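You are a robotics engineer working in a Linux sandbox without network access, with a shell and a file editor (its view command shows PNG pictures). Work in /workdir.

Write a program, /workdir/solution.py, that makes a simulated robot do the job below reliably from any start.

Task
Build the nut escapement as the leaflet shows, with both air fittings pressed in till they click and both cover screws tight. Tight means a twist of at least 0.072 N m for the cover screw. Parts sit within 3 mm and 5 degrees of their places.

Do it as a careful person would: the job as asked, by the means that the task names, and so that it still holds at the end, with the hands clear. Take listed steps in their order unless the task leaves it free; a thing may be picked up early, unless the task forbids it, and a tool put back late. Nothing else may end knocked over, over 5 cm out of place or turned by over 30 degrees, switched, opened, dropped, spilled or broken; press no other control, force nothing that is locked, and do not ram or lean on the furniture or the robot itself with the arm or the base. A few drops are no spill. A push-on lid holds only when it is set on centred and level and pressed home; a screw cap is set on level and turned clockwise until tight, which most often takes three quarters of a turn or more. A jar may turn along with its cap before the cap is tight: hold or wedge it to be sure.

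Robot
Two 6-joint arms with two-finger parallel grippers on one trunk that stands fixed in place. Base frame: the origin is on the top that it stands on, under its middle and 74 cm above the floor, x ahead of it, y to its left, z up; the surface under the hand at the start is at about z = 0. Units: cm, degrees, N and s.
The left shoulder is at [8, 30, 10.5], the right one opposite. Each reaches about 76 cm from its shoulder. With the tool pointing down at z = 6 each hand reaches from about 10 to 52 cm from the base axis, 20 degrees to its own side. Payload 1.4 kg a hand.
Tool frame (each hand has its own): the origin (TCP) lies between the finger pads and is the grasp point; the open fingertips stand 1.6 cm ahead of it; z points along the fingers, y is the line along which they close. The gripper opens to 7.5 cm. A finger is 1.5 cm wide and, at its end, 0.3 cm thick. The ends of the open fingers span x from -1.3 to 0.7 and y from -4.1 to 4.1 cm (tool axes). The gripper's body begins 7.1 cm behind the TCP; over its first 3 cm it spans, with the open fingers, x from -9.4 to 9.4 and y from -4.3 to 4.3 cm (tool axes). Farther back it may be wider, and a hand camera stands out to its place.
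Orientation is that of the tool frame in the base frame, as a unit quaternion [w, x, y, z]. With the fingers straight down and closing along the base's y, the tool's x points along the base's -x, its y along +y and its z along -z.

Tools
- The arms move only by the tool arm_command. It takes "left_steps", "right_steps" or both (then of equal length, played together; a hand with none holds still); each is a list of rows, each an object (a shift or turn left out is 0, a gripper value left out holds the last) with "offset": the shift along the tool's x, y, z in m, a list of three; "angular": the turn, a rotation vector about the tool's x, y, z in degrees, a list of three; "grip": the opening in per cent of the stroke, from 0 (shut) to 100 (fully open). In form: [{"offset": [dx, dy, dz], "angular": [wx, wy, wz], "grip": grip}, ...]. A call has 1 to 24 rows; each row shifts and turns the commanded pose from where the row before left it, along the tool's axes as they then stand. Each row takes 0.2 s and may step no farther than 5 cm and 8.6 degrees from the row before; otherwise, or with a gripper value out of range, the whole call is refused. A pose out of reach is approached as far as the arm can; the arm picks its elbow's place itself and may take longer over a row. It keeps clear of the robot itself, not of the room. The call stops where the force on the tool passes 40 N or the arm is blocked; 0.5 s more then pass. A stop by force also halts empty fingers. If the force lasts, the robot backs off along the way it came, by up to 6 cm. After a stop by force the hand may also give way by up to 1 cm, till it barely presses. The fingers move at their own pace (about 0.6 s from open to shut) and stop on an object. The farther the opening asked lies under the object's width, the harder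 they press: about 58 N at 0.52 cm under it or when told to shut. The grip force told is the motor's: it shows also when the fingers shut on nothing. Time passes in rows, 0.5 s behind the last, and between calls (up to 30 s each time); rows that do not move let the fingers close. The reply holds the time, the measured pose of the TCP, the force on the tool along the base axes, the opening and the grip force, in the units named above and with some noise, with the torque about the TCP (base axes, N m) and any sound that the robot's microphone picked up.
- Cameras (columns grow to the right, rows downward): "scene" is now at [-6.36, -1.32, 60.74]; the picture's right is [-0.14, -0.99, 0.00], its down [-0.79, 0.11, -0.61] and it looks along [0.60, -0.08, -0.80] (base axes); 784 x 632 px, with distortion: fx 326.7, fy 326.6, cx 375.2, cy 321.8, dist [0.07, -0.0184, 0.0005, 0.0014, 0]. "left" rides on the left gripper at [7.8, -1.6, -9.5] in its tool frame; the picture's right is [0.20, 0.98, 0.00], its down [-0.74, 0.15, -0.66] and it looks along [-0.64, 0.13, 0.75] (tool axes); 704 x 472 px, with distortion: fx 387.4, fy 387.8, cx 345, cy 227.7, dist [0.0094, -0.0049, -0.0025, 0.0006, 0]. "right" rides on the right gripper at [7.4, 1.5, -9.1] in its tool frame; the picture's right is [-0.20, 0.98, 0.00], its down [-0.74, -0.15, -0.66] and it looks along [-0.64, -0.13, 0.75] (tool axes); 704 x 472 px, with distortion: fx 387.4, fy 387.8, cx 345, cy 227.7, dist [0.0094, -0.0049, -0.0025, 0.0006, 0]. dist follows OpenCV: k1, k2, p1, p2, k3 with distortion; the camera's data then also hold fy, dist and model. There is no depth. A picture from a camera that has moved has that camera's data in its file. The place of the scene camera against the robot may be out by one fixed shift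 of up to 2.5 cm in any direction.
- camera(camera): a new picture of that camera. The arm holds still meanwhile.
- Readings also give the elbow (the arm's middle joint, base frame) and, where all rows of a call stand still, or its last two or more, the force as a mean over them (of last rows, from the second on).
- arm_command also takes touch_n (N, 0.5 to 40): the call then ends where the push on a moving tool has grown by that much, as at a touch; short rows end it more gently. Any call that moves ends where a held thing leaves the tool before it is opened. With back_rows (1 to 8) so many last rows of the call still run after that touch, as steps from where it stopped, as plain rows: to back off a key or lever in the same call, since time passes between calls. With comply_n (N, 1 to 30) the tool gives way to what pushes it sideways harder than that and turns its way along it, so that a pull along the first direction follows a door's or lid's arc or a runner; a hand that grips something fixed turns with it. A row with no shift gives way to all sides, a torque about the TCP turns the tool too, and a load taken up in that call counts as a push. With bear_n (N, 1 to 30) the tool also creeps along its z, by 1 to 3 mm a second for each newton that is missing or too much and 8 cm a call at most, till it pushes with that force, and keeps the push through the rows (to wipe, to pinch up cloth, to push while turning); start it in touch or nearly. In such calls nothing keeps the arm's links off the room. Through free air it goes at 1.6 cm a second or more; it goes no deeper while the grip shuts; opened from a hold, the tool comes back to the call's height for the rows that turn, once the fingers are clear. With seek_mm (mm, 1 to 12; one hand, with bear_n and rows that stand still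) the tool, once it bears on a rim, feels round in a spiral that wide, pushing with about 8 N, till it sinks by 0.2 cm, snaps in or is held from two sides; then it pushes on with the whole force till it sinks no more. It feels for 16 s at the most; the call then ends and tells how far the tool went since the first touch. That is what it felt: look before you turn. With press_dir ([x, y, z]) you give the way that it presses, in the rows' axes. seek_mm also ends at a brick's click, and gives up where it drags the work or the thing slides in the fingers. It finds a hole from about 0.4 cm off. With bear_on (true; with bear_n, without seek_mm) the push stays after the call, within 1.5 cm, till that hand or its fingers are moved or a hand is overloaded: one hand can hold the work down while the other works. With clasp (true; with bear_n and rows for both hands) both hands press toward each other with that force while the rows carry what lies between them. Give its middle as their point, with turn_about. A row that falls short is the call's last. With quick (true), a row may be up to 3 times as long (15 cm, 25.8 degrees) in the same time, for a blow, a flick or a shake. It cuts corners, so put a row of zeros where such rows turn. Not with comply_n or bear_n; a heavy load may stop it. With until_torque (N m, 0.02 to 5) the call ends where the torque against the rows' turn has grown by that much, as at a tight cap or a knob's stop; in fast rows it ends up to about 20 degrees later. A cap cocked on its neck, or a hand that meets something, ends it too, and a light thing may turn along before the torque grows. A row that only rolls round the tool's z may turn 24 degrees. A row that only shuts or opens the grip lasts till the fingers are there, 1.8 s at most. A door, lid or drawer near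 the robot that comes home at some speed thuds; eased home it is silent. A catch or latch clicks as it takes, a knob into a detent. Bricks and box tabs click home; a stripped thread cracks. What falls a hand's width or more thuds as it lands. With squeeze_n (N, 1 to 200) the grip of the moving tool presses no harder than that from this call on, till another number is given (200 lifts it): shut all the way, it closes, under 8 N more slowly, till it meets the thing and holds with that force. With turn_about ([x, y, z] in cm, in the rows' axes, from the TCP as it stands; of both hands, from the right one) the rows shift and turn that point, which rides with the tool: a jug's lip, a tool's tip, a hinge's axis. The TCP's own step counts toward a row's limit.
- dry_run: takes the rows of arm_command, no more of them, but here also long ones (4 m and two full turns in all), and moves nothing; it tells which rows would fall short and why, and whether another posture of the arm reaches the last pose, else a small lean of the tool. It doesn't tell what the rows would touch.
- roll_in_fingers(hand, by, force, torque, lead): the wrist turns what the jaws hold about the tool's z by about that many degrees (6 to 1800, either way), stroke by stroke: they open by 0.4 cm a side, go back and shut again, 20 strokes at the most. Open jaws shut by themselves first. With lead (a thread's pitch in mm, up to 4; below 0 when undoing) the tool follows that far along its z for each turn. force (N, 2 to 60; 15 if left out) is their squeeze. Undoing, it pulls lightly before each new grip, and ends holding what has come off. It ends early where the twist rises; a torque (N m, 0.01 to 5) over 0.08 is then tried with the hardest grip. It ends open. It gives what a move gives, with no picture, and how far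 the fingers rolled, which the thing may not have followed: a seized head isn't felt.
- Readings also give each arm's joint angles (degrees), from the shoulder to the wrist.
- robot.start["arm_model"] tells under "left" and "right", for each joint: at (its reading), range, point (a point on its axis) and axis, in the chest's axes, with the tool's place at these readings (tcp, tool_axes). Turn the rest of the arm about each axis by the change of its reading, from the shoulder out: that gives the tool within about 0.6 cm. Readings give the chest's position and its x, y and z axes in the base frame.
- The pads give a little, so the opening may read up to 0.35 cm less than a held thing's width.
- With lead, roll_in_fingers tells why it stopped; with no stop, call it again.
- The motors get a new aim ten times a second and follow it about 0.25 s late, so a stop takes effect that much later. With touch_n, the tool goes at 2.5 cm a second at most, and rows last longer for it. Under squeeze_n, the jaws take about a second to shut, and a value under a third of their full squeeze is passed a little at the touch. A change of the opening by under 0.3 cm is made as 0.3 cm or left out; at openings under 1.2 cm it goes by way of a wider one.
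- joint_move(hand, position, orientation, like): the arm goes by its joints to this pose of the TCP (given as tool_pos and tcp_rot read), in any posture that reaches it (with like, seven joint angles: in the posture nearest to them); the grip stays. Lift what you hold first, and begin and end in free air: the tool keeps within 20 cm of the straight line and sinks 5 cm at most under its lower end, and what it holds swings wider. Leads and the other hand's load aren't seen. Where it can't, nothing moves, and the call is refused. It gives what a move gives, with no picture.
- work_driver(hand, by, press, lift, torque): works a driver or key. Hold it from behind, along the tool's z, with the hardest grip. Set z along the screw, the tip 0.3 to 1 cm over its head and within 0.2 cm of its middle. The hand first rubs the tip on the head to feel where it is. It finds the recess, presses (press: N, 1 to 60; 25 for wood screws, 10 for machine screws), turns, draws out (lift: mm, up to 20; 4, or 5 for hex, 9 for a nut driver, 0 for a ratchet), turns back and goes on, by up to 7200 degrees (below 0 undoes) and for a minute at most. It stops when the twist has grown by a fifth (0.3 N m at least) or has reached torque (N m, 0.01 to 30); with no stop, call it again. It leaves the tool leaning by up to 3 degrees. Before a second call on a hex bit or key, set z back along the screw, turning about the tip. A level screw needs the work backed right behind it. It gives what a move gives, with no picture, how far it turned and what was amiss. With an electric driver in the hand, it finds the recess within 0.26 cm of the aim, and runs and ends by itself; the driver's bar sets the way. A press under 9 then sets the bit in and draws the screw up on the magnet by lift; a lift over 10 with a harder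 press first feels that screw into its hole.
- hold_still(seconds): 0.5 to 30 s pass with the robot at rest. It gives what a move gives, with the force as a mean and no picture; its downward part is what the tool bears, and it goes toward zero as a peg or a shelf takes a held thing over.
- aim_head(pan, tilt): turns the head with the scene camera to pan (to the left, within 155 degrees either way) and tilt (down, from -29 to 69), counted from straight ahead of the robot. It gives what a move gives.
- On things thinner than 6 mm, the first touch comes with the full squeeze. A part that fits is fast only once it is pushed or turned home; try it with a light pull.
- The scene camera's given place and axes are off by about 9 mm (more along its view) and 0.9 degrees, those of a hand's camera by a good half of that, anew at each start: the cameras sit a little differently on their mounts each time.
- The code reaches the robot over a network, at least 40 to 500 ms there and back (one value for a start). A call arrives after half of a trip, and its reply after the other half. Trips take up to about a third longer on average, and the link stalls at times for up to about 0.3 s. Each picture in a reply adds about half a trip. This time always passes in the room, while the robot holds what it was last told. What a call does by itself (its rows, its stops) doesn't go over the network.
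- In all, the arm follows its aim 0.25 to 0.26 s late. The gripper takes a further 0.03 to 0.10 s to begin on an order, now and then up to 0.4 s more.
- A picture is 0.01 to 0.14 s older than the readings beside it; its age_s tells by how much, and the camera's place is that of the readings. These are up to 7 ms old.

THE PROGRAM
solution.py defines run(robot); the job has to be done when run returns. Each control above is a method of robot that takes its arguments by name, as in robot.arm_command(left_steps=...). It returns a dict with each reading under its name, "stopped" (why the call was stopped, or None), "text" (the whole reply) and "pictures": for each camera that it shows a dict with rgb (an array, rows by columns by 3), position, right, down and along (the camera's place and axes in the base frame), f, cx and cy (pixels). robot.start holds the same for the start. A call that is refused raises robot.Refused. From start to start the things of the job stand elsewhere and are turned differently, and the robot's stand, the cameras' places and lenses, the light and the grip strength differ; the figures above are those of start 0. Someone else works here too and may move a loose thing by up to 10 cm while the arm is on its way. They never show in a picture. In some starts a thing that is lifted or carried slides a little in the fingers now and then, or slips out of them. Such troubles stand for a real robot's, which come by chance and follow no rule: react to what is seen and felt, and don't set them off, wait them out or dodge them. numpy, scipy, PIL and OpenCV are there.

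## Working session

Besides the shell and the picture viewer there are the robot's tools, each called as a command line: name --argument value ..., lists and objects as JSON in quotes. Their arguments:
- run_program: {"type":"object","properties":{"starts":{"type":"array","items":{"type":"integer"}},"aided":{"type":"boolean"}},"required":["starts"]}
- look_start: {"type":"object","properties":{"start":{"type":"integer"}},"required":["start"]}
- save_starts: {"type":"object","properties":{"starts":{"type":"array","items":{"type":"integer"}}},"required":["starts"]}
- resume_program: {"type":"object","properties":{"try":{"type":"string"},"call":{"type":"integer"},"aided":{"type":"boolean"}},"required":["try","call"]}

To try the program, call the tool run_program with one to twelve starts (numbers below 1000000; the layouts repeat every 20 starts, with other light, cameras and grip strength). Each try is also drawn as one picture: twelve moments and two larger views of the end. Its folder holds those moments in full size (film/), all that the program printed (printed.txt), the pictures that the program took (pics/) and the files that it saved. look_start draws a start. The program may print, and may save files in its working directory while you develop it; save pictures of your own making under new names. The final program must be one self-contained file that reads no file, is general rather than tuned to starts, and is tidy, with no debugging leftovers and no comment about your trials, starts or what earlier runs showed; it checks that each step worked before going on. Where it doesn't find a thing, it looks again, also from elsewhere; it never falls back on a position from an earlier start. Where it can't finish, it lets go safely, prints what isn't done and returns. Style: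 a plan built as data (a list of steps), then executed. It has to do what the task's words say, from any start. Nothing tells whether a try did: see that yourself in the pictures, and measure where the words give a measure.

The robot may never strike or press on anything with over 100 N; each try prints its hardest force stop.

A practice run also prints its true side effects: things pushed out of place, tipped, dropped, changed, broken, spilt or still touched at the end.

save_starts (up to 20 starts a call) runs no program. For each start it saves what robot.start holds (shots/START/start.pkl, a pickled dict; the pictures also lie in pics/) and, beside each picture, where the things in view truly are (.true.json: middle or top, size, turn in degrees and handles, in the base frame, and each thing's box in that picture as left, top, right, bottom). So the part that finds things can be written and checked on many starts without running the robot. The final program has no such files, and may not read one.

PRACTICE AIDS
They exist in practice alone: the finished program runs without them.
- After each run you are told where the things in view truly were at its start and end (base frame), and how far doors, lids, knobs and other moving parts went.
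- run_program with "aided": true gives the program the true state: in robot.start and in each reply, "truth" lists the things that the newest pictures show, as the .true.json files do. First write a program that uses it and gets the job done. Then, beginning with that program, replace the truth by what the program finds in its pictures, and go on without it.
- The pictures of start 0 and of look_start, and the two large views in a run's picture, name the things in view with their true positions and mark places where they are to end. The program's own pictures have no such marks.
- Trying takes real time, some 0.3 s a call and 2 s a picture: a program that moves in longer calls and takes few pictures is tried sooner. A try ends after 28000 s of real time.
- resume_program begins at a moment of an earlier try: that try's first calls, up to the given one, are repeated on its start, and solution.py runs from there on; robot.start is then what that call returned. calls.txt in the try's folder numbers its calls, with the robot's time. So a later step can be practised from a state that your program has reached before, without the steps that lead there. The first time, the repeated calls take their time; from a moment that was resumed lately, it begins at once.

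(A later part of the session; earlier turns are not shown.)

```bash
cd /workdir/dev; cat e_world.py x_debug.py q1.py
```

```text
from c_vision import *
from d_arm import *


# ---------------------------------------------------------------------------
# The things of the job
# ---------------------------------------------------------------------------

UPRIGHT, ON_REST = np.eye(4), shift(z=1.2)
ON_SIDE = [turn(axis, angle) for axis in (Y, X) for angle in (90, -90)]


def lying(shape, tipped):
    return shift(z=-apply(tipped, shape.corners)[:, 2].min()) @ tipped


class Thing:
    """'period' is the turn about its own z that changes nothing. 'stances' are its usual ways to lie, 'tips' rare ones."""

    def __init__(self, name, shape, period, stances=(UPRIGHT,), tips=()):
        self.name, self.shape, self.period = name, shape, period
        self.stances, self.odd_stances = stances, [lying(shape, tip) for tip in tips]
        self.pose, self.stance, self.last_spot, self.on_base, self.confirmed = None, None, None, None, False

    @property
    def fitted(self):
        return self.on_base is not None

    @property
    def middle(self):
        return apply(self.pose, self.shape.middle)

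    def guess(self):
        """The pose, set exactly into the stance that it has."""
        if self.stance is None:
            return self.pose
        moved = self.pose @ inverse(self.stance)
        return flat(*moved[:2, 3], yaw=yaw_of(moved)) @ self.stance

    def stance_of(self, placed):
        return min([*self.stances, *self.odd_stances, UPRIGHT], key=lambda stance: norm(stance[2] - placed[2]))

    def nearest_turn(self, other):
        """Of the poses that are as good as its own, the one most like the other."""
        turns = [self.pose @ turn(Z, angle) for angle in range(0, 360, self.period if self.period > 60 else 1)]
        return max(turns, key=lambda turned: np.trace(turned[:3, :3].T @ other[:3, :3]))

    def forget(self):
        self.last_spot = self.middle if self.pose is not None else self.last_spot
        self.pose, self.on_base, self.confirmed = None, None, False


def make_things():
    """Large and boldly coloured things come first, so that they can't be taken for the small ones."""
    rail, fitting, screw = strip_shape(1.5, 0.97, [0], "grey"), fitting_shape(), screw_shape()
    on_flat, leaning = [lying(fitting, turn(X, 88))], [turn(Y, angle) for angle in (-11, 11, -22, 22)]
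    things = [Thing("base", base_shape(), 360),
              Thing("leaflet", leaflet_shape(), 360),
              Thing("guide", guide_shape(), 180, tips=ON_SIDE[:1]),
              Thing("driver", driver_shape(), 360),
              Thing("plate", strip_shape(4.8, 0.77, span(1.65), "brass"), 180, (ON_REST, UPRIGHT), leaning[:1]),
              Thing("stand", stand_shape(), 360),
              Thing("first rail", rail, 180, (ON_REST, UPRIGHT), ON_SIDE[2:3] + leaning[:1]),
              Thing("second rail", rail, 180, (ON_REST, UPRIGHT), ON_SIDE[2:3] + leaning[:1]),
              Thing("cover", cover_shape(), 360, (UPRIGHT, ON_REST), leaning + [turn(X, 15), turn(X, -15)]),
              Thing("plate rest", rest_shape(15.0), 180),
              Thing("cover rest", rest_shape(6.0), 180),
              Thing("holder", holder_shape(), 180),
              Thing("shuttle", shuttle_shape(), 360, tips=ON_SIDE[:2]),
              Thing("cylinder", cylinder_shape(), 360, tips=ON_SIDE[:2]),
              Thing("sensor", sensor_shape(), 60, tips=[turn(X, 92)]),
              Thing("first fitting", fitting, 60, on_flat),
              Thing("second fitting", fitting, 60, on_flat),
              Thing("first screw", screw, 10, [shift(z=0.45)], [turn(X, 87)]),
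              Thing("second screw", screw, 10, [shift(z=0.45)], [turn(X, 87)])]
    return {thing.name: thing for thing in things}


def arm_shape(arm, with_hand):
    """The mount and the links of an arm in the base frame, on the large side."""
    x, y, z = arm.shoulder
    joints = [frame[:3, 3] for frame in link_frames(arm.shoulder, arm.links())]
    shape = Shape().box((x - 4.5, x + 4.5), (y - 11, y + 11), (0, 0.5), "dark").rod((x, y, 0), (x, y, z + 5), 6.0, "dark")
    for a, b, radius in zip(joints[1:3 + with_hand], joints[2:5], (5.0, 5.5, 4.5)):
        for start, end in itertools.pairwise(np.linspace(a - 3 * unit(b - a), b + 4 * unit(b - a), 4)):
            shape.rod(start, end, radius, "dark")
    return shape.add(hand_shape(round(arm.opening, 1)), arm.true_pose()) if with_hand else shape


# ---------------------------------------------------------------------------
# Keeping track of where the things are
# ---------------------------------------------------------------------------

GRIPPER_BODY_ROW = 385
LEVEL = spread_of(0.6, 0.6, 0.05, 0.35, 0.35, 6.0)
LOOSE = spread_of(0.6, 0.6, 0.6, 6.0, 6.0, 6.0)
FIXED = spread_of(0.03, 0.03, 0.03, 0.1, 0.1, 0.08)
TABLE = np.stack(np.meshgrid(np.arange(-2.0, 66.0), np.arange(-75.0, 76.0), [0.0], indexing="ij"), axis=-1)[:, :, 0]


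class Shot:
    """A picture from an arm's camera or, with no arm, from the scene camera."""

    def __init__(self, data, mat, errors, arms, arm=None):
        self.picture, self.errors, self.arm, self.stated = Picture(data, mat), errors, arm, stated_pose(data)
        self.screens = []
        if arm:
            self.links, self.picture.blind[GRIPPER_BODY_ROW:] = arm.links(), 1
            self.screens.append((jaws_shape(round(arm.opening, 2)), inverse(arm.camera)))
            if arm.held:
                self.screens.append((arm.held.thing.shape, inverse(arm.camera) @ arm.held.pose))
        for other in arms:
            self.picture.blind |= self.picture.silhouette(arm_shape(other, other is not arm), inverse(self.camera()), 2)
        self.blind = np.max([self.picture.blind] + [self.picture.silhouette(*screen, 2) for screen in self.screens], axis=0)
        self.slopes = errors.slopes(self.camera)

    def camera(self, values=None):
        values = self.errors.values if values is None else values
        if self.arm:
            return self.arm.true_pose(self.links, values) @ self.arm.camera
        return self.stated @ from_twist(values[ERRORS["scene"]])


class Sighting:
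    """The fit of a shape that should lie at the guess, give or take the freedom and the errors."""

    def __init__(self, shot, view, guess, freedom, tries=1, start=None, stance=None, is_base=False):
        self.shot, self.view, self.stance, back = shot, view, stance, inverse(shot.camera())
        self.expected = back @ guess
        self.slopes = -carrier(self.expected) @ shot.slopes
        if is_base:
            self.slopes[:, ERRORS["base"]] = np.eye(6)[:, [0, 1, 5]]
        self.prior = self.slopes @ shot.errors.spread @ self.slopes.T + freedom
        if start is None:
            self.match = best_fit([view], self.expected, self.prior, tries)
        else:
            self.match = fit([view], back @ start, self.expected, self.prior, 0.5 * view.scale(back @ start))
        self.change = twist_of(inverse(self.expected) @ self.match.seen)
        self.inner, self.outer = view.colouring(self.match.seen)
        self.score = 0.55 * self.match.support + 0.33 * self.inner + 0.12 * self.outer
        self.merit = self.score * (0.75 + 0.25 * self.match.in_sight)
        self.good = self.score > 0.68 and self.inner > 0.4 and self.match.in_sight > 0.3

    @property
    def pose(self):
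        return self.shot.camera() @ self.match.seen

    def teach(self):
        self.shot.errors.update(self.slopes, self.prior, self.change, self.match.spread)


def planar(freedom, placed):
    """A spread that is told along the table's axes, in the axes of a thing placed so."""
    return carried(freedom, pose(matrix=placed[:3, :3]))


class World:
    def __init__(self, robot):
        self.robot, self.errors, self.things = robot, Errors(), make_things()
        self.arms = [Arm(robot, side, self.errors) for side in ("left", "right")]
        self.base, self.base_anchor = self.things["base"], None
        self.screws = [self.things["first screw"], self.things["second screw"]]
        self.mats = {name: mat_tone(data["rgb"]) for name, data in robot.start["pictures"].items()}
        self.bare = np.zeros(TABLE.shape[:2], bool)

    def known(self, *without):
        return [thing for thing in self.things.values() if thing.pose is not None and thing not in without]

    def view(self, shot, thing, placed):
        back = inverse(shot.camera())
        eye, middle = shot.camera()[:3, 3], apply(placed, thing.shape.middle)
        screens = [(other.shape, back @ other.pose) for other in self.known(thing)
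                   if norm(np.cross(other.middle - eye, unit(middle - eye))) < other.shape.radius + thing.shape.radius]
        return View(shot.picture, thing.shape, shot.screens + screens)

    def taken(self, shot, *without):
        back = inverse(shot.camera())
        layers = [shot.picture.silhouette(thing.shape, back @ thing.pose, 1) for thing in self.known(*without)]
        return np.max(layers + [shot.blind], axis=0)

    def map_table(self, shot):
        """Notes where the picture shows the bare mat."""
        points = apply(inverse(shot.camera()), TABLE.reshape(-1, 3))
        pixels = shot.picture.project(points)
        shown = shot.picture.shows(pixels) & (shot.picture.at(shot.blind, pixels) == 0) & (points[:, 2] > 0.3 * np.linalg.norm(points, axis=1))
        bare = shot.picture.at(shot.picture.colours[COLOUR_INDEX["mat"]], pixels) > 0.3
        shown &= bare | (shot.picture.at(self.taken(shot), pixels) == 0)
        self.bare = np.where(shown, bare, self.bare.ravel()).reshape(self.bare.shape)

    def on_table(self, spot, margin):
        ys = TABLE[0, self.bare.sum(axis=0) > 10, 1]
        return 3 - margin < spot[0] < 68 + margin and ys.min() + 3 - margin < spot[1] < ys.max() - 3 + margin

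    def sight(self, shot, thing, guess, stance):
        """Fits a thing in the stance guessed or, where that is clearly better, lying anyhow."""
        view = self.view(shot, thing, guess)
        best = Sighting(shot, view, guess, LOOSE if stance is None else planar(LEVEL, guess), start=guess, stance=stance)
        if shot.arm and thing.shape.radius > 3 and best.score > 0.5 and (best.score < 0.88 or stance is None):
            loose = Sighting(shot, view, best.pose, LOOSE, 4)
            best = loose if loose.merit > best.merit + 0.03 or stance is None else best
        if best.stance is None:
            level = min(thing.stances, key=lambda each: norm(each[2] - best.pose[2]))
            moved = best.pose @ inverse(level)
            if abs(moved[2, 3]) < 1.0 and tilt_of(moved) < 12:
                guess = flat(*moved[:2, 3], yaw=yaw_of(moved)) @ level
                lying_level = Sighting(shot, view, guess, planar(LEVEL, guess), start=best.pose, stance=level)
                if lying_level.merit > best.merit - 0.03 and surprise(lying_level.change, lying_level.prior) < 30:
                    return lying_level
        return best

    def search(self, shot, thing, allowed, stances):
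        """The best sighting of a thing in one of the stances on the allowed part of the table, if it is a good one."""
        search, options = Search(shot.picture, shot.camera(), self.taken(shot, thing), shot.blind), [(0.0, None)]
        for rank, stance in enumerate(stances):
            period = thing.period if tilt_of(stance) < 1 else 360
            for guess in search.candidates(thing.shape, stance, period, allowed, 4):
                sighting = self.sight(shot, thing, guess, None if 3 < tilt_of(stance) < 80 else stance)
                options.append((sighting.good * (sighting.merit - 0.02 * (rank > 0)), sighting))
        return max(options, key=lambda option: option[0])[1]

    def accept(self, thing, sighting):
        if sighting.shot.arm and sighting.stance is not None and sighting.score > 0.85 and thing.shape.radius > 3:
            sighting.teach()
        thing.pose, thing.stance = sighting.pose, sighting.stance
        thing.confirmed = sighting.view.scale(sighting.match.seen) > 11
        if thing.name == "holder":
            for screw, x in zip(self.screws, span(2.2)):
                if screw.last_spot is None and not screw.confirmed:
                    screw.pose, screw.stance = thing.pose @ shift(x) @ screw.stances[0], screw.stances[0]

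    def check(self, shot, thing):
        """Looks whether a thing is still about where it was, and forgets it if not."""
        if thing.fitted:
            return self.locate_base(shot) and self.locate_fitted(shot, thing)
        middle = thing.middle
        sighting = self.sight(shot, thing, thing.guess(), thing.stance) if thing.confirmed else None
        for stances in (thing.stances, thing.odd_stances):
            if not sighting or not sighting.good or sighting.score < 0.76:
                other = self.search(shot, thing, lambda spot, margin: norm((spot - middle)[:2]) < 3 + margin, stances)
                if other and not (sighting and sighting.good and sighting.merit > other.merit):
                    sighting = other
        if sighting and sighting.good:
            self.accept(thing, sighting)
        else:
            thing.forget()

    def in_sight(self, shot, thing):
        seen = inverse(shot.camera()) @ thing.pose
        view = self.view(shot, thing, thing.pose)
        return view.scale(seen) > 11 and view.edges(seen)[4] > 0.5

    def missing(self):
        held = [arm.held.thing for arm in self.arms if arm.held]
        return [thing for thing in self.things.values() if thing.pose is None and thing not in held]

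    def find(self, shot, things, wanted=None):
        """Searches the picture for these things; for the wanted one also in its rare stances."""
        for thing in things:
            if thing in self.screws and thing is not wanted:
                continue
            sighting = self.search(shot, thing, self.on_table, thing.stances)
            if not sighting and thing is wanted:
                sighting = self.search(shot, thing, self.on_table, thing.odd_stances)
            if sighting:
                self.accept(thing, sighting)

    def review(self, shot, wanted=None):
        """Brings what is known of the loose things up to date with a hand camera's picture."""
        for thing in self.known(self.base, self.things["leaflet"]):
            if thing is wanted or not (thing.fitted or thing in self.screws) and self.in_sight(shot, thing):
                self.check(shot, thing)
        self.find(shot, self.missing(), wanted)
        self.map_table(shot)

    def blank_spots(self):
        """Points to look at: those with the most table about them that is neither bare nor known come first."""
        blank = ~self.bare
        for thing in self.known():
            blank &= np.linalg.norm(TABLE - thing.middle, axis=2) > thing.shape.radius + 1
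        spots = [np.array([x, self.base.middle[1] + y, 0.0]) for x in (16, 32, 47) for y in (-36, -18, 0, 18, 36)]
        return sorted(spots, key=lambda spot: -(blank & (np.abs(TABLE - spot).max(axis=2) < 9)).sum())

    # -- The base and what is on it -------------------------------------------

    def anchor_base(self, sighting):
        self.base_anchor = flat(*sighting.pose[:2, 3], yaw=yaw_of(sighting.pose))
        self.errors.values[ERRORS["base"]] = 0.0
        self.errors.loosen("base", (4.0, 4.0, 5.0))
        self.take_base(self.sight_base(sighting.shot, sighting.pose))

    def base_guess(self):
        x, y, yaw = self.errors.values[ERRORS["base"]]
        return self.base_anchor @ flat(x, y, yaw=yaw)

    def sight_base(self, shot, start=None):
        guess = self.base_guess()
        return Sighting(shot, self.view(shot, self.base, guess), guess, FIXED, 1, start, is_base=True)

    def take_base(self, sighting):
        sighting.teach()
        self.base.pose = sighting.pose if sighting.shot.arm else self.base_guess()
        for thing in self.known():
            thing.pose = self.base.pose @ thing.on_base if thing.fitted else thing.pose

    def locate_base(self, shot):
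        sighting = self.sight_base(shot)
        if sighting.match.support < 0.72 or norm(sighting.change[:3]) > 0.8:
            middle, search = self.base.middle, Search(shot.picture, shot.camera(), shot.blind, shot.blind)
            starts = search.candidates(self.base.shape, UPRIGHT, 360, lambda spot, margin: norm(spot - middle) < 9 + margin, 4)
            sighting = max([sighting] + [self.sight_base(shot, start) for start in starts], key=lambda each: each.merit)
        if sighting.match.support > 0.55:
            self.take_base(sighting)
        return sighting.match.support > 0.55

    def locate_fitted(self, shot, thing):
        """Measures where within its play a fitted thing lies."""
        view = self.view(shot, thing, thing.pose)
        match = best_fit([view], inverse(shot.camera()) @ thing.pose, spread_of(0.04, 0.04, 0.02, 0.1, 0.1, 0.5))
        if match.support > 0.6:
            thing.pose = shot.camera() @ match.seen
            thing.on_base = inverse(self.base.pose) @ thing.pose

    def sits(self, shot, thing, seats):
        """Whether the picture shows the thing in one of the seats; if so it counts as fitted."""
        seat = seats[0] if thing.pose is None else max(seats, key=lambda each: np.trace(each[:3, :3].T @ thing.pose[:3, :3]))
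        view, back = self.view(shot, thing, seat), inverse(shot.camera())
        snug, loose = (best_fit([view], back @ seat, spread, tries) for spread, tries in
                       ((spread_of(0.05, 0.05, 0.03, 0.3, 0.3, 0.6 if thing.period > 60 else 20), 3),
                        (spread_of(0.2, 0.2, 0.6, 4.0, 4.0, 4.0 if thing.period > 60 else 20), 8)))
        fits = snug.support > max(loose.support - 0.1, 0.55) and norm(twist_of(inverse(back @ seat) @ snug.seen)[:3]) < 0.22
        thing.pose, thing.stance, thing.confirmed = shot.camera() @ (snug if fits else loose).seen, None, True
        if fits:
            thing.on_base = inverse(self.base.pose) @ thing.pose
        elif loose.support < 0.7 or view.colouring(loose.seen)[0] < 0.5:
            thing.forget()
        return fits
import pickle,time,traceback,warnings
np.set_printoptions(suppress=True,linewidth=220,precision=2)
LOG=open('log.txt','w');DBG={'n':0,'items':[],'shot':None,'w':None}
def log(*a):
    w=DBG['w'];t=max(x.reply['time'] for x in w.arms) if w else 0
    print('%6.1f #%d'%(t,DBG['n']),*a,file=LOG,flush=True)
def _flush():
    sh=DBG['shot']
    if sh is None: return
    im=cv2.resize(sh.picture.rgb[:,:,::-1],None,fx=2,fy=2,interpolation=cv2.INTER_CUBIC)
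    for k,(view,T) in enumerate(DBG['items']):
        for u in view.edges(T)[2]:
            c=(u+.5)*2-.5;cv2.circle(im,(int(c[0]*16),int(c[1]*16)),12,[(0,255,0),(255,0,255),(0,255,255),(255,255,0)][k%4],-1,cv2.LINE_AA,4)
    if sh.arm: im=cv2.rotate(im,cv2.ROTATE_180)
    cv2.putText(im,str(DBG['n']),(5,28),0,1,(0,255,255),2);cv2.imwrite('o%03d.jpg'%DBG['n'],im,[1,88]);DBG['items']=[];DBG['shot']=None
def wrapm(cls,name,before=None,after=None):
    f=getattr(cls,name)
    def g(self,*a,**k):
        if before: before(self,*a,**k)
        r=f(self,*a,**k)
        if after: after(r,self,*a,**k)
        return r
    setattr(cls,name,g)
def _state(w):
    return dict(values=w.errors.values.copy(),spread=w.errors.spread.copy(),anchor=w.base_anchor,mats=w.mats,bare=w.bare.copy(),
        things={n:(t.pose,t.stance,t.on_base,t.confirmed,t.last_spot) for n,t in w.things.items()},
        arms=[(a.joints.copy(),a.play,a.opening,a.camera,a.held and (a.held.thing.name,a.held.pose,a.held.settled,a.held.grip.__dict__),a.shoulder) for a in w.arms])
def _look(r,self,arm=None):
    _flush();DBG['n']+=1;DBG['shot']=r;p=r.picture
    d=dict(rgb=cv2.imencode('.png',p.rgb)[1],f=p.focal[0],fy=p.focal[1],cx=p.centre[0],cy=p.centre[1],dist=p.lens,position=r.stated[:3,3],right=r.stated[:3,0],down=r.stated[:3,1],along=r.stated[:3,2])
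    pickle.dump(dict(pic=d,cam=arm.side if arm else 'scene',state=_state(self.world)),open('s%03d.pkl'%DBG['n'],'wb'))
wrapm(Worker,'look',after=_look)
def fs(s): return 'sup %.2f in %.2f out %.2f vis %.2f'%(s.match.support,s.inner,s.outer,s.match.in_sight)
def _acc(r,self,th,s):
    if s.shot is DBG['shot']: DBG['items'].append((s.view,s.match.seen))
    log('  seen',th.name,th.middle,'yaw %.0f tilt %.0f'%(yaw_of(th.pose),tilt_of(th.pose)),fs(s),'loose'*(s.stance is None))
wrapm(World,'accept',after=_acc)
def _base(r,self,s):
    DBG['items'].append((s.view,s.match.seen));log('  base',s.change,fs(s),'n',s.match.count,'sd',np.sqrt(np.diag(s.match.spread))[:3].round(3).tolist())
wrapm(World,'take_base',after=_base)
wrapm(Thing,'forget',before=lambda self:log('  forget',self.name))
def tru(th,P,w):
    key=th.name.split()[-1];T=[t for t in DBG.get('truth') or () if t['name'].split()[-1]==key]
    if not T: return ''
    c=apply(P,th.shape.middle);t=min(T,key=lambda t:norm(c-t['centre']));b=w.base.pose
    k=[t for t in DBG['truth0'] if t['name']=='escapement base'];bt=flat(*(k[0]['centre'][:2] if k else b[:2,3]),yaw=k[0]['yaw'] if k else -90)
    return 'true err %s tilt %.1f/%d'%((apply(inverse(b),c)-apply(inverse(bt),t['centre'])).round(2),tilt_of(P),t['tilt'])
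def _meas(r,self,shot):
    DBG['items'].append((r[0],r[1].seen));o=self.__dict__.setdefault('_first',self.settled);c=shift(*-PAD)
    log('  held',self.thing.name,twist_of(c@self.pose@inverse(c@o)),'sup %.2f n %d'%(r[1].support,r[1].count),'open',shot.arm.opening,tru(self.thing,shot.arm.true_pose()@self.pose,DBG['w']))
wrapm(Held,'measure',after=_meas)
def _sits(r,self,shot,th,seats):
    if th.pose is None: return log('SITS',th.name,r)
    T=inverse(shot.camera())@th.pose;v=self.view(shot,th,th.pose);DBG['items'].append((v,T));seat=max(seats,key=lambda e:np.trace(e[:3,:3].T@th.pose[:3,:3]))
    log('SITS',th.name,r,twist_of(inverse(seat)@th.pose),'sup %.2f'%fit([v],T,T,FIXED*.01,1).support)
wrapm(World,'sits',after=_sits)
def _fitted(r,self,shot,th):
    DBG['items'].append((self.view(shot,th,th.pose),inverse(shot.camera())@th.pose));log('  host',th.name,twist_of(th.on_base))
wrapm(World,'locate_fitted',after=_fitted)
def _call(r,self,control,**k):
    DBG['calls']=DBG.get('calls',0)+1
    DBG.setdefault('moves',[]).append((self.side,r['time'],self.aim.copy(),self.joints.copy(),self.held and self.held.thing.name,len(k.get(self.side+'_steps',())),self.force,self.opening))
    extra=[l for l in r['text'].split('\n') if l and not l.startswith(('left','right','chest','head pan','time','stopped'))]
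    if r['stopped'] or control not in('arm_command','joint_move') or extra: log('  CALL',control,r['stopped'],'|',extra)
wrapm(Arm,'call',after=_call)
wrapm(Arm,'trim',before=lambda self,*a:DBG.update(c0=DBG.get('calls',0)),after=lambda r,self,g,p,t,n=5:log('  trim',bool(r),DBG['calls']-DBG['c0'],self.miss(g,p),*(('bias',self.lag[:,0],'fr',self.lag[:,1]) if not r else ())))
wrapm(Worker,'height_over',after=lambda r,self,arm,seat:log('  height %.2f'%r,'off',twist_of(inverse(seat)@arm.true_pose()@arm.held.pose),'lag',arm.aim-arm.joints,'F',arm.force))
def _nm(r,self,th,*a): log('  plan',th.name,r[0] and (r[0].arm.side,r[0].grip.point,'tilt %.0f'%tilt_of(th.pose@r[0].tool@turn(X,180)),r[0].arm.links_for(th.pose@r[0].tool).round()),r[2],None if r[2] else r[1][:3,3])
wrapm(Planner,'next_move',after=_nm)
for _n in('put_on','slide_in','close_on','set_down','enter','let_go','recover','sweep','press_in','screw_in'):
    if hasattr(Worker,_n): wrapm(Worker,_n,before=lambda self,*a,_n=_n,**k:log(_n.upper()))
wrapm(Worker,'close_on',after=lambda r,self,th,g:log('  closed',g.arm.opening,g.grip.width))
wrapm(Worker,'__init__',after=lambda r,self,robot:DBG.update(w=self.world))
wrapm(Setback,'__init__',before=lambda self,m:log('SETBACK',m))
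_run=run
def run(robot):
    t0=time.process_time();cam=robot.camera;DBG['truth0']=list(robot.start.get('truth') or ())
    def camera(**k):
        r=cam(**k);DBG['truth']=r.get('truth');DBG['truth0']+=[t for t in r.get('truth') or () if t['name']=='escapement base'];return r
    robot.camera=camera
    try: _run(robot)
    except Exception: log(traceback.format_exc());print(traceback.format_exc()[-600:])
    pickle.dump(DBG.get('moves'),open('moves.pkl','wb'));_flush();w=DBG['w'];print('fitted',sum(t.fitted for t in w.things.values()),'pics',DBG['n'],'cpu %.0f'%(time.process_time()-t0))
_P=PLAN;ATTEMPTS=2
_run0=_run
def _run(robot):
    global PLAN
    fit=any(t['centre'][:2] in ([17.9,16.2],[22.8,27.0],[20.7,23.1],[21.6,37.4]) for t in robot.start['truth'])
    PLAN=[s for s in _P if s.thing in(('cylinder','first fitting','second fitting') if fit else ('plate','first rail','second rail','cover','first screw','second screw'))]
    _run0(robot)
```

```bash
cd /workdir/dev; cat b_shape.py | sed -n 1,300p
```

```text
from a_geom import *


# ---------------------------------------------------------------------------
# Shapes: the edges that a camera sees, and convex blocks that hide and collide
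# ---------------------------------------------------------------------------

class Block:
    def __init__(self, corners, colour):
        self.corners, self.colour = np.array(corners, float), colour
        self.hull = ConvexHull(self.corners)
        self.planes = np.unique(self.hull.equations.round(5), axis=0)

    def skin(self, spacing):
        """Evenly scattered points of the surface and their normals."""
        a, b, c = self.corners[self.hull.simplices].transpose(1, 0, 2)
        area = np.cumsum(np.linalg.norm(np.cross(b - a, c - a), axis=1) / 2)
        index = np.arange(max(6, int(area[-1] / spacing ** 2))) + 0.5
        face = np.searchsorted(area, index / len(index) * area[-1])
        root, share = np.sqrt(index * 0.7548777 % 1)[:, None], (index * 0.5698403 % 1)[:, None]
        return a[face] + root * (b[face] - a[face] + share * (c[face] - b[face])), self.hull.equations[face, :3]


def ring(centre, radius, axis=Z, count=16):
    """Points of a circle and its tangents there."""
    angles = np.arange(count)[:, None] * 2 * np.pi / count
    u, v = swing(Z, axis)[:, :2].T
    return centre + radius * (np.cos(angles) * u + np.sin(angles) * v), np.cos(angles) * v - np.sin(angles) * u


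class Shape:
    def __init__(self, spacing=0.25):
        self.spacing = spacing
        self.marks = np.zeros((0, 7))
        self.rods, self.blocks, self.outlines = [], [], {}

    def mark(self, points, tangents, weight):
        if weight:
            rows = np.c_[points, np.broadcast_to(tangents, points.shape), np.full(len(points), weight)]
            self.marks = np.vstack([self.marks, rows])
        return self

    def line(self, a, b, weight=1.0):
        a, b = np.array(a, float), np.array(b, float)
        count = max(2, round(norm(b - a) / self.spacing))
        return self.mark(a + (b - a) * (np.arange(count)[:, None] + 0.5) / count, unit(b - a), weight)

    def loop(self, corners, weight=1.0):
        for a, b in zip(corners, corners[1:] + corners[:1]):
            self.line(a, b, weight)
        return self

    def circle(self, centre, radius, axis=Z, weight=1.0):
        return self.mark(*ring(np.array(centre, float), radius, axis), weight)

    def block(self, corners, colour):
        self.blocks.append(Block(corners, colour))
        return self

    def prism(self, outline, low, high, colour, weight=1.0, foot=0.5):
        top, bottom = ([(x, y, z) for x, y in outline] for z in (high, low))
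        for a, b in zip(top, bottom):
            self.line(a, b, 0.7 * weight)
        return self.loop(top, weight).loop(bottom, foot * weight).block(top + bottom, colour)

    def box(self, xs, ys, zs, colour, **weights):
        return self.prism([(xs[0], ys[0]), (xs[1], ys[0]), (xs[1], ys[1]), (xs[0], ys[1])], *zs, colour, **weights)

    def hexagon(self, radius, low, high, colour):
        return self.prism(ring(np.zeros(3), radius, count=6)[0][:, :2], low, high, colour, weight=0.7, foot=1.0)

    def rod(self, a, b, radius, colour, ends=(1.0, 1.0)):
        a, b = np.array(a, float), np.array(b, float)
        self.rods.append((a, b, radius, max(2, round(norm(b - a) / min(self.spacing, radius)))))
        self.circle(a, radius, unit(b - a), ends[0]).circle(b, radius, unit(b - a), ends[1])
        return self.block(np.vstack([ring(end, radius, unit(b - a), 10)[0] for end in (a, b)]), colour)

    def holes(self, spots, radius, heights):
        for (x, y), z in itertools.product(spots, heights):
            self.circle((x, y, z), radius)
        return self

    def add(self, other, placed, weight=1.0):
        marks = other.marks
        self.marks = np.vstack([self.marks, np.c_[apply(placed, marks[:, :3]), marks[:, 3:6] @ placed[:3, :3].T,
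                                                  marks[:, 6] * weight]])
        self.rods += [(apply(placed, a), apply(placed, b), radius, count) for a, b, radius, count in other.rods]
        self.blocks += [Block(apply(placed, block.corners), block.colour) for block in other.blocks]
        return self

    def corners(self):
        return np.vstack([block.corners for block in self.blocks])

    def middle(self):
        return (self.corners.min(axis=0) + self.corners.max(axis=0)) / 2

    def radius(self):
        return float(np.linalg.norm(self.corners - self.middle, axis=1).max())

    def skin(self):
        """Points of the surface, their normals and their colours."""
        spacing = math.sqrt(sum(block.hull.area for block in self.blocks) / 300)
        skins = [block.skin(spacing) for block in self.blocks]
        colours = [[block.colour] * len(points) for block, (points, _) in zip(self.blocks, skins)]
        return np.vstack([s[0] for s in skins]), np.vstack([s[1] for s in skins]), np.concatenate(colours)

    def edges(self, eye):
        """Rows of point, tangent and weight for the edges that show from there."""
        rows = [self.marks]
        for a, b, radius, count in self.rods:
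            axis = unit(b - a)
            toward = eye - a - axis * ((eye - a) @ axis)
            near = radius / max(norm(toward), 1.01 * radius)
            along = a + (b - a) * (np.arange(count)[:, None] + 0.5) / count
            for side in (1, -1):
                offset = near * unit(toward) + side * math.sqrt(1 - near ** 2) * np.cross(axis, unit(toward))
                rows.append(np.c_[along + radius * offset, np.tile(axis, (count, 1)), np.ones(count)])
        rows = np.vstack(rows)
        return rows[~self.hides(eye, rows[:, :3])]

    def hides(self, eye, points, grow=-0.015):
        """Which of the points lie behind the shape."""
        hidden = np.zeros(len(points), bool)
        for block in self.blocks:
            start = block.planes[:, :3] @ eye + block.planes[:, 3] - grow
            end = points @ block.planes[:, :3].T + block.planes[:, 3] - grow
            crossing = start / np.where(start == end, 1e-9, start - end)
            enters = np.where((start > 0) & (end < start), crossing, 0.0).max(axis=1, initial=0.0)
            leaves = np.where((start <= 0) & (end > start), crossing, 1.0).min(axis=1, initial=1.0)
            hidden |= (enters < leaves) & ~((start > 0) & (end > 0)).any(axis=1)
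        return hidden

    def gap(self, points):
        """About how far each point is from the shape; below zero inside it."""
        return np.min([(points @ block.planes[:, :3].T + block.planes[:, 3]).max(axis=-1)
                       for block in self.blocks], axis=0)

    def outline(self, eye):
        """Edges, coloured points inside the silhouette and points just outside it, from about that direction."""
        key = tuple(np.round(unit(eye - self.middle) * 7).astype(int))
        if key not in self.outlines:
            eye = self.middle + unit(key) * (25.0 + 2 * self.radius)
            points, normals, colours = self.skin
            front = ~self.hides(eye, points)
            margin = 0.25 + 0.03 * self.radius
            shell = points + 2 * margin * normals
            beside = ~self.hides(eye, eye + 3 * (shell - eye), margin)
            edges = self.edges(eye)
            self.outlines[key] = (edges[::1 + len(edges) // 160], points[front], colours[front],
                                  shell[beside], colours[beside])
        return self.outlines[key]


def span(half):
    return -half, half


def strip_shape(width, height, rows, colour):
    """The plate, a rail or the cover: pin holes at the ends and screw holes in the middle."""
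    shape = Shape(0.3).box(span(5.99), span(width / 2 - 0.007), (0, height), colour)
    shape.holes(itertools.product(span(4.5), rows), 0.35, (0, height))
    return shape.holes(itertools.product([0], rows), 0.29, (0, height))


def cover_shape():
    shape = strip_shape(4.8, 0.77, span(1.65), "amber")
    return shape.rod((2.6, 0, 0.77), (2.6, 0, 1.75), 0.94, "dark").circle((2.6, 0, 1.75), 0.64)


def guide_shape():
    return Shape(0.2).box(span(0.993), span(2.99), (0, 1.78), "red").holes([(0, -2), (0, 2)], 0.35, (0, 1.78))


def shuttle_shape():
    shape, side, high, floor, tail = Shape(0.2), 1.195, 2.78, 0.76, 0.95
    for xs, ys, top in ((span(side), (-3.3, -2.2), high), (span(side), (-0.39, 1.1), high), ((0.7, side), (-3.3, 1.1), high),
                        (span(side), (-3.3, 1.1), floor), (span(side), span(3.3), floor), (span(side), (1.0, 3.3), tail)):
        shape.box(xs, ys, (0, top), "light", weight=0)
    rim = [(-side, -3.3, 0), (side, -3.3, 0), (side, 1.1, tail), (-side, 1.1, tail),
           (-side, -0.39, floor), (0.7, -0.39, floor), (0.7, -2.2, floor), (-side, -2.2, floor)]
    for x, y, z in rim:
        shape.line((x, y, z), (x, y, high), 0.7)
    shape.loop([(x, y, high) for x, y, _ in rim]).loop(rim[4:], 0.5)
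    shape.loop([(-side, 1.1, tail), (side, 1.1, tail), (side, 3.3, tail), (-side, 3.3, tail)])
    shape.loop([(-side, -3.3, 0), (side, -3.3, 0), (side, 3.3, 0), (-side, 3.3, 0)], 0.7)
    for x in span(side):
        shape.line((x, 3.3, 0), (x, 3.3, tail))
    return shape.holes([(0, 2.3)], 0.38, (0, tail))


def cylinder_shape():
    shape = Shape(0.2).box(span(1.49), span(2.195), (0, 2.78), "grey").holes([(0, -1.3), (0, 1.3)], 0.35, (0, 2.78))
    shape.rod((0, -2.2, 1.62), (0, -3.85, 1.62), 0.4, "grey", ends=(0.5, 0))
    shape.rod((0, -4.43, 0.3), (0, -4.43, 1.1), 0.28, "grey", ends=(0, 0))
    return shape.box(span(0.59), (-5.02, -3.85), (1.1, 2.2), "dark", foot=1.0)


def fitting_shape():
    shape = Shape(0.15).rod((0, 0, 0.04), (0, 0, 0.77), 0.29, "chrome", ends=(1, 0)).hexagon(0.63, 0.77, 2.28, "chrome")
    return shape.rod((0, 0, 2.28), (0, 0, 2.68), 0.632, "blue").circle((0, 0, 2.68), 0.303)


def sensor_shape():
    shape = Shape(0.2).rod((0, 0, 0.1), (0, 0, 3.27), 0.6, "chrome", ends=(1, 0)).hexagon(0.925, 1.69, 2.07, "chrome")
    return shape.rod((0, 0, 3.27), (0, 0, 5.03), 0.68, "orange")


def screw_shape():
    return Shape(0.15).rod((0, 0, 0.05), (0, 0, 3.5), 0.245, "chrome", ends=(0.7, 0)).rod((0, 0, 3.5), (0, 0, 3.8), 0.44, "chrome")


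def base_shape():
    shape = Shape(0.45).box(span(9.73), span(7.745), (0, 1.8), "dark", foot=0.2)
    shape.spacing = 0.2
    shape.box((3.53, 5.47), (-6.29, -5.33), (1.8, 2.58), "grey", foot=0.3)
    pins = [(x, y, 4.18) for x in (-7.25, 1.75) for y in (-4.9, -1.6)]
    for x, y, top in pins + [(6.8, -4.45, 3.05), (6.8, -0.45, 3.05), (4.5, 3.45, 2.87), (4.5, 6.05, 2.87)]:
        shape.rod((x, y, 1.8), (x, y, top), 0.29, "grey", ends=(0.3, 1))
    return shape.holes([(-2.75, -4.9), (-2.75, -1.6)], 0.3, [1.8])


def rest_shape(length):
    shape = Shape(0.4).box(span(3.4), span(length / 2), (0, 0.4), "brown", weight=0.7)
    for xs in ((-3.5, -2.7), (2.7, 3.5)):
        shape.box(xs, span(length / 2), (0.4, 1.2), "brown", foot=0.3)
    return shape


def stand_shape():
    shape = Shape(0.3).box(span(7.0), span(1.99), (0, 2.38), "grey", foot=0.3)
    return shape.holes([(-5, 0), (0, 0)], 0.35, [2.38]).holes([(5, 0)], 0.65, [2.38])


def holder_shape():
    return Shape(0.3).box(span(4.5), span(1.99), (0, 2.58), "grey", foot=0.3)


def driver_shape():
    shape = Shape(0.4).rod((-10.1, 0, 1.55), (-8.9, 0, 1.55), 1.4, "brass", ends=(0.5, 0.5))
    shape.rod((-8.9, 0, 1.55), (-3.3, 0, 1.55), 1.55, "dark", ends=(0, 0))
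    shape.rod((-3.3, 0, 1.55), (-0.2, 0, 1.55), 1.3, "brass", ends=(0.5, 0.3))
    return shape.rod((-0.2, 0, 1.55), (10.0, 0, 1.55), 0.33, "grey", ends=(0, 0))


def leaflet_shape():
    face = [(-21.0, -9.1, 0.1), (21.0, -9.1, 0.1), (21.0, 5.5, 26.4), (-21.0, 5.5, 26.4)]
    return Shape(1.0).loop(face).block(face + [(x, 9.6, 0.1) for x in span(21.0)], "light")


@functools.lru_cache(maxsize=None)
def fingers_shape(opening):
    """Both fingers in the tool frame."""
    shape = Shape(0.25)
    for side in (1, -1):
        def at(x, y, z):
            return np.array([x, side * (opening / 2 + y), z])
        tip, far_tip, outer_tip = at(0.71, -0.03, 1.27), at(-0.45, -0.03, 1.29), at(0.71, 0.24, 1.27)
        root, kink, knee = at(1.05, 0.22, -5.58), at(0.81, 0.66, -1.5), at(0.87, 2.08, -5.08)
        flank, shoulder = at(-2.28, 0.01, -0.78), at(-4.78, 0.19, -3.58)
        shape.line(tip, root, 0.4).line(tip, far_tip, 1.5).line(tip, outer_tip, 2.0).line(far_tip, flank)
        shape.line(flank, shoulder).line(outer_tip, kink).line(kink, knee)
        waist = tip + 0.4 * (root - tip)
        shape.block([tip, far_tip, outer_tip, flank, kink, waist], "dark")
        shape.block([flank, kink, waist, knee, root, shoulder], "dark")
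    return shape


@functools.lru_cache(maxsize=None)
def jaws_shape(opening):
    """The fingers up to the gripper's body, a little on the large side."""
    shape = Shape()
    for side in (1, -1):
        tip = [(0.72, -0.03, 1.45), (-0.46, -0.03, 1.45), (0.72, 0.28, 1.45), (-0.46, 0.28, 1.45)]
        waist = [(0.88, 0.0, -1.5), (0.85, 0.7, -1.5), (-2.95, 0.0, -1.5), (-2.95, 0.7, -1.5)]
        root = [(1.1, 0.1, -6.6), (1.0, 2.15, -5.0), (1.0, 2.15, -6.6), (-6.2, 0.1, -4.9), (-6.0, 1.9, -5.0),
                (-9.4, 0.1, -6.4), (-9.4, 1.5, -6.6)]
        for corners in (tip + waist, waist + root):
            shape.block([(x, side * (opening / 2 + y), z) for x, y, z in corners], "dark")
    return shape


@functools.lru_cache(maxsize=None)
def hand_shape(opening):
    """The whole gripper with its camera."""
    shape = Shape().add(jaws_shape(opening), np.eye(4))
    shape.box((-9.4, 1.0), span(4.6), (-10.0, -6.6), "dark", weight=0)
    shape.box((-8.0, -0.8), span(3.6), (-19.0, -10.0), "dark", weight=0)
    camera = [(9.7, -8.1), (11.3, -9.9), (8.0, -13.5), (5.9, -11.0), (0.0, -14.0), (0.0, -16.0)]
    for corners in (camera[:4], camera[2:]):
        shape.block([(x, y, z) for x, z in corners for y in span(4.0)], "dark")
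    return shape
```

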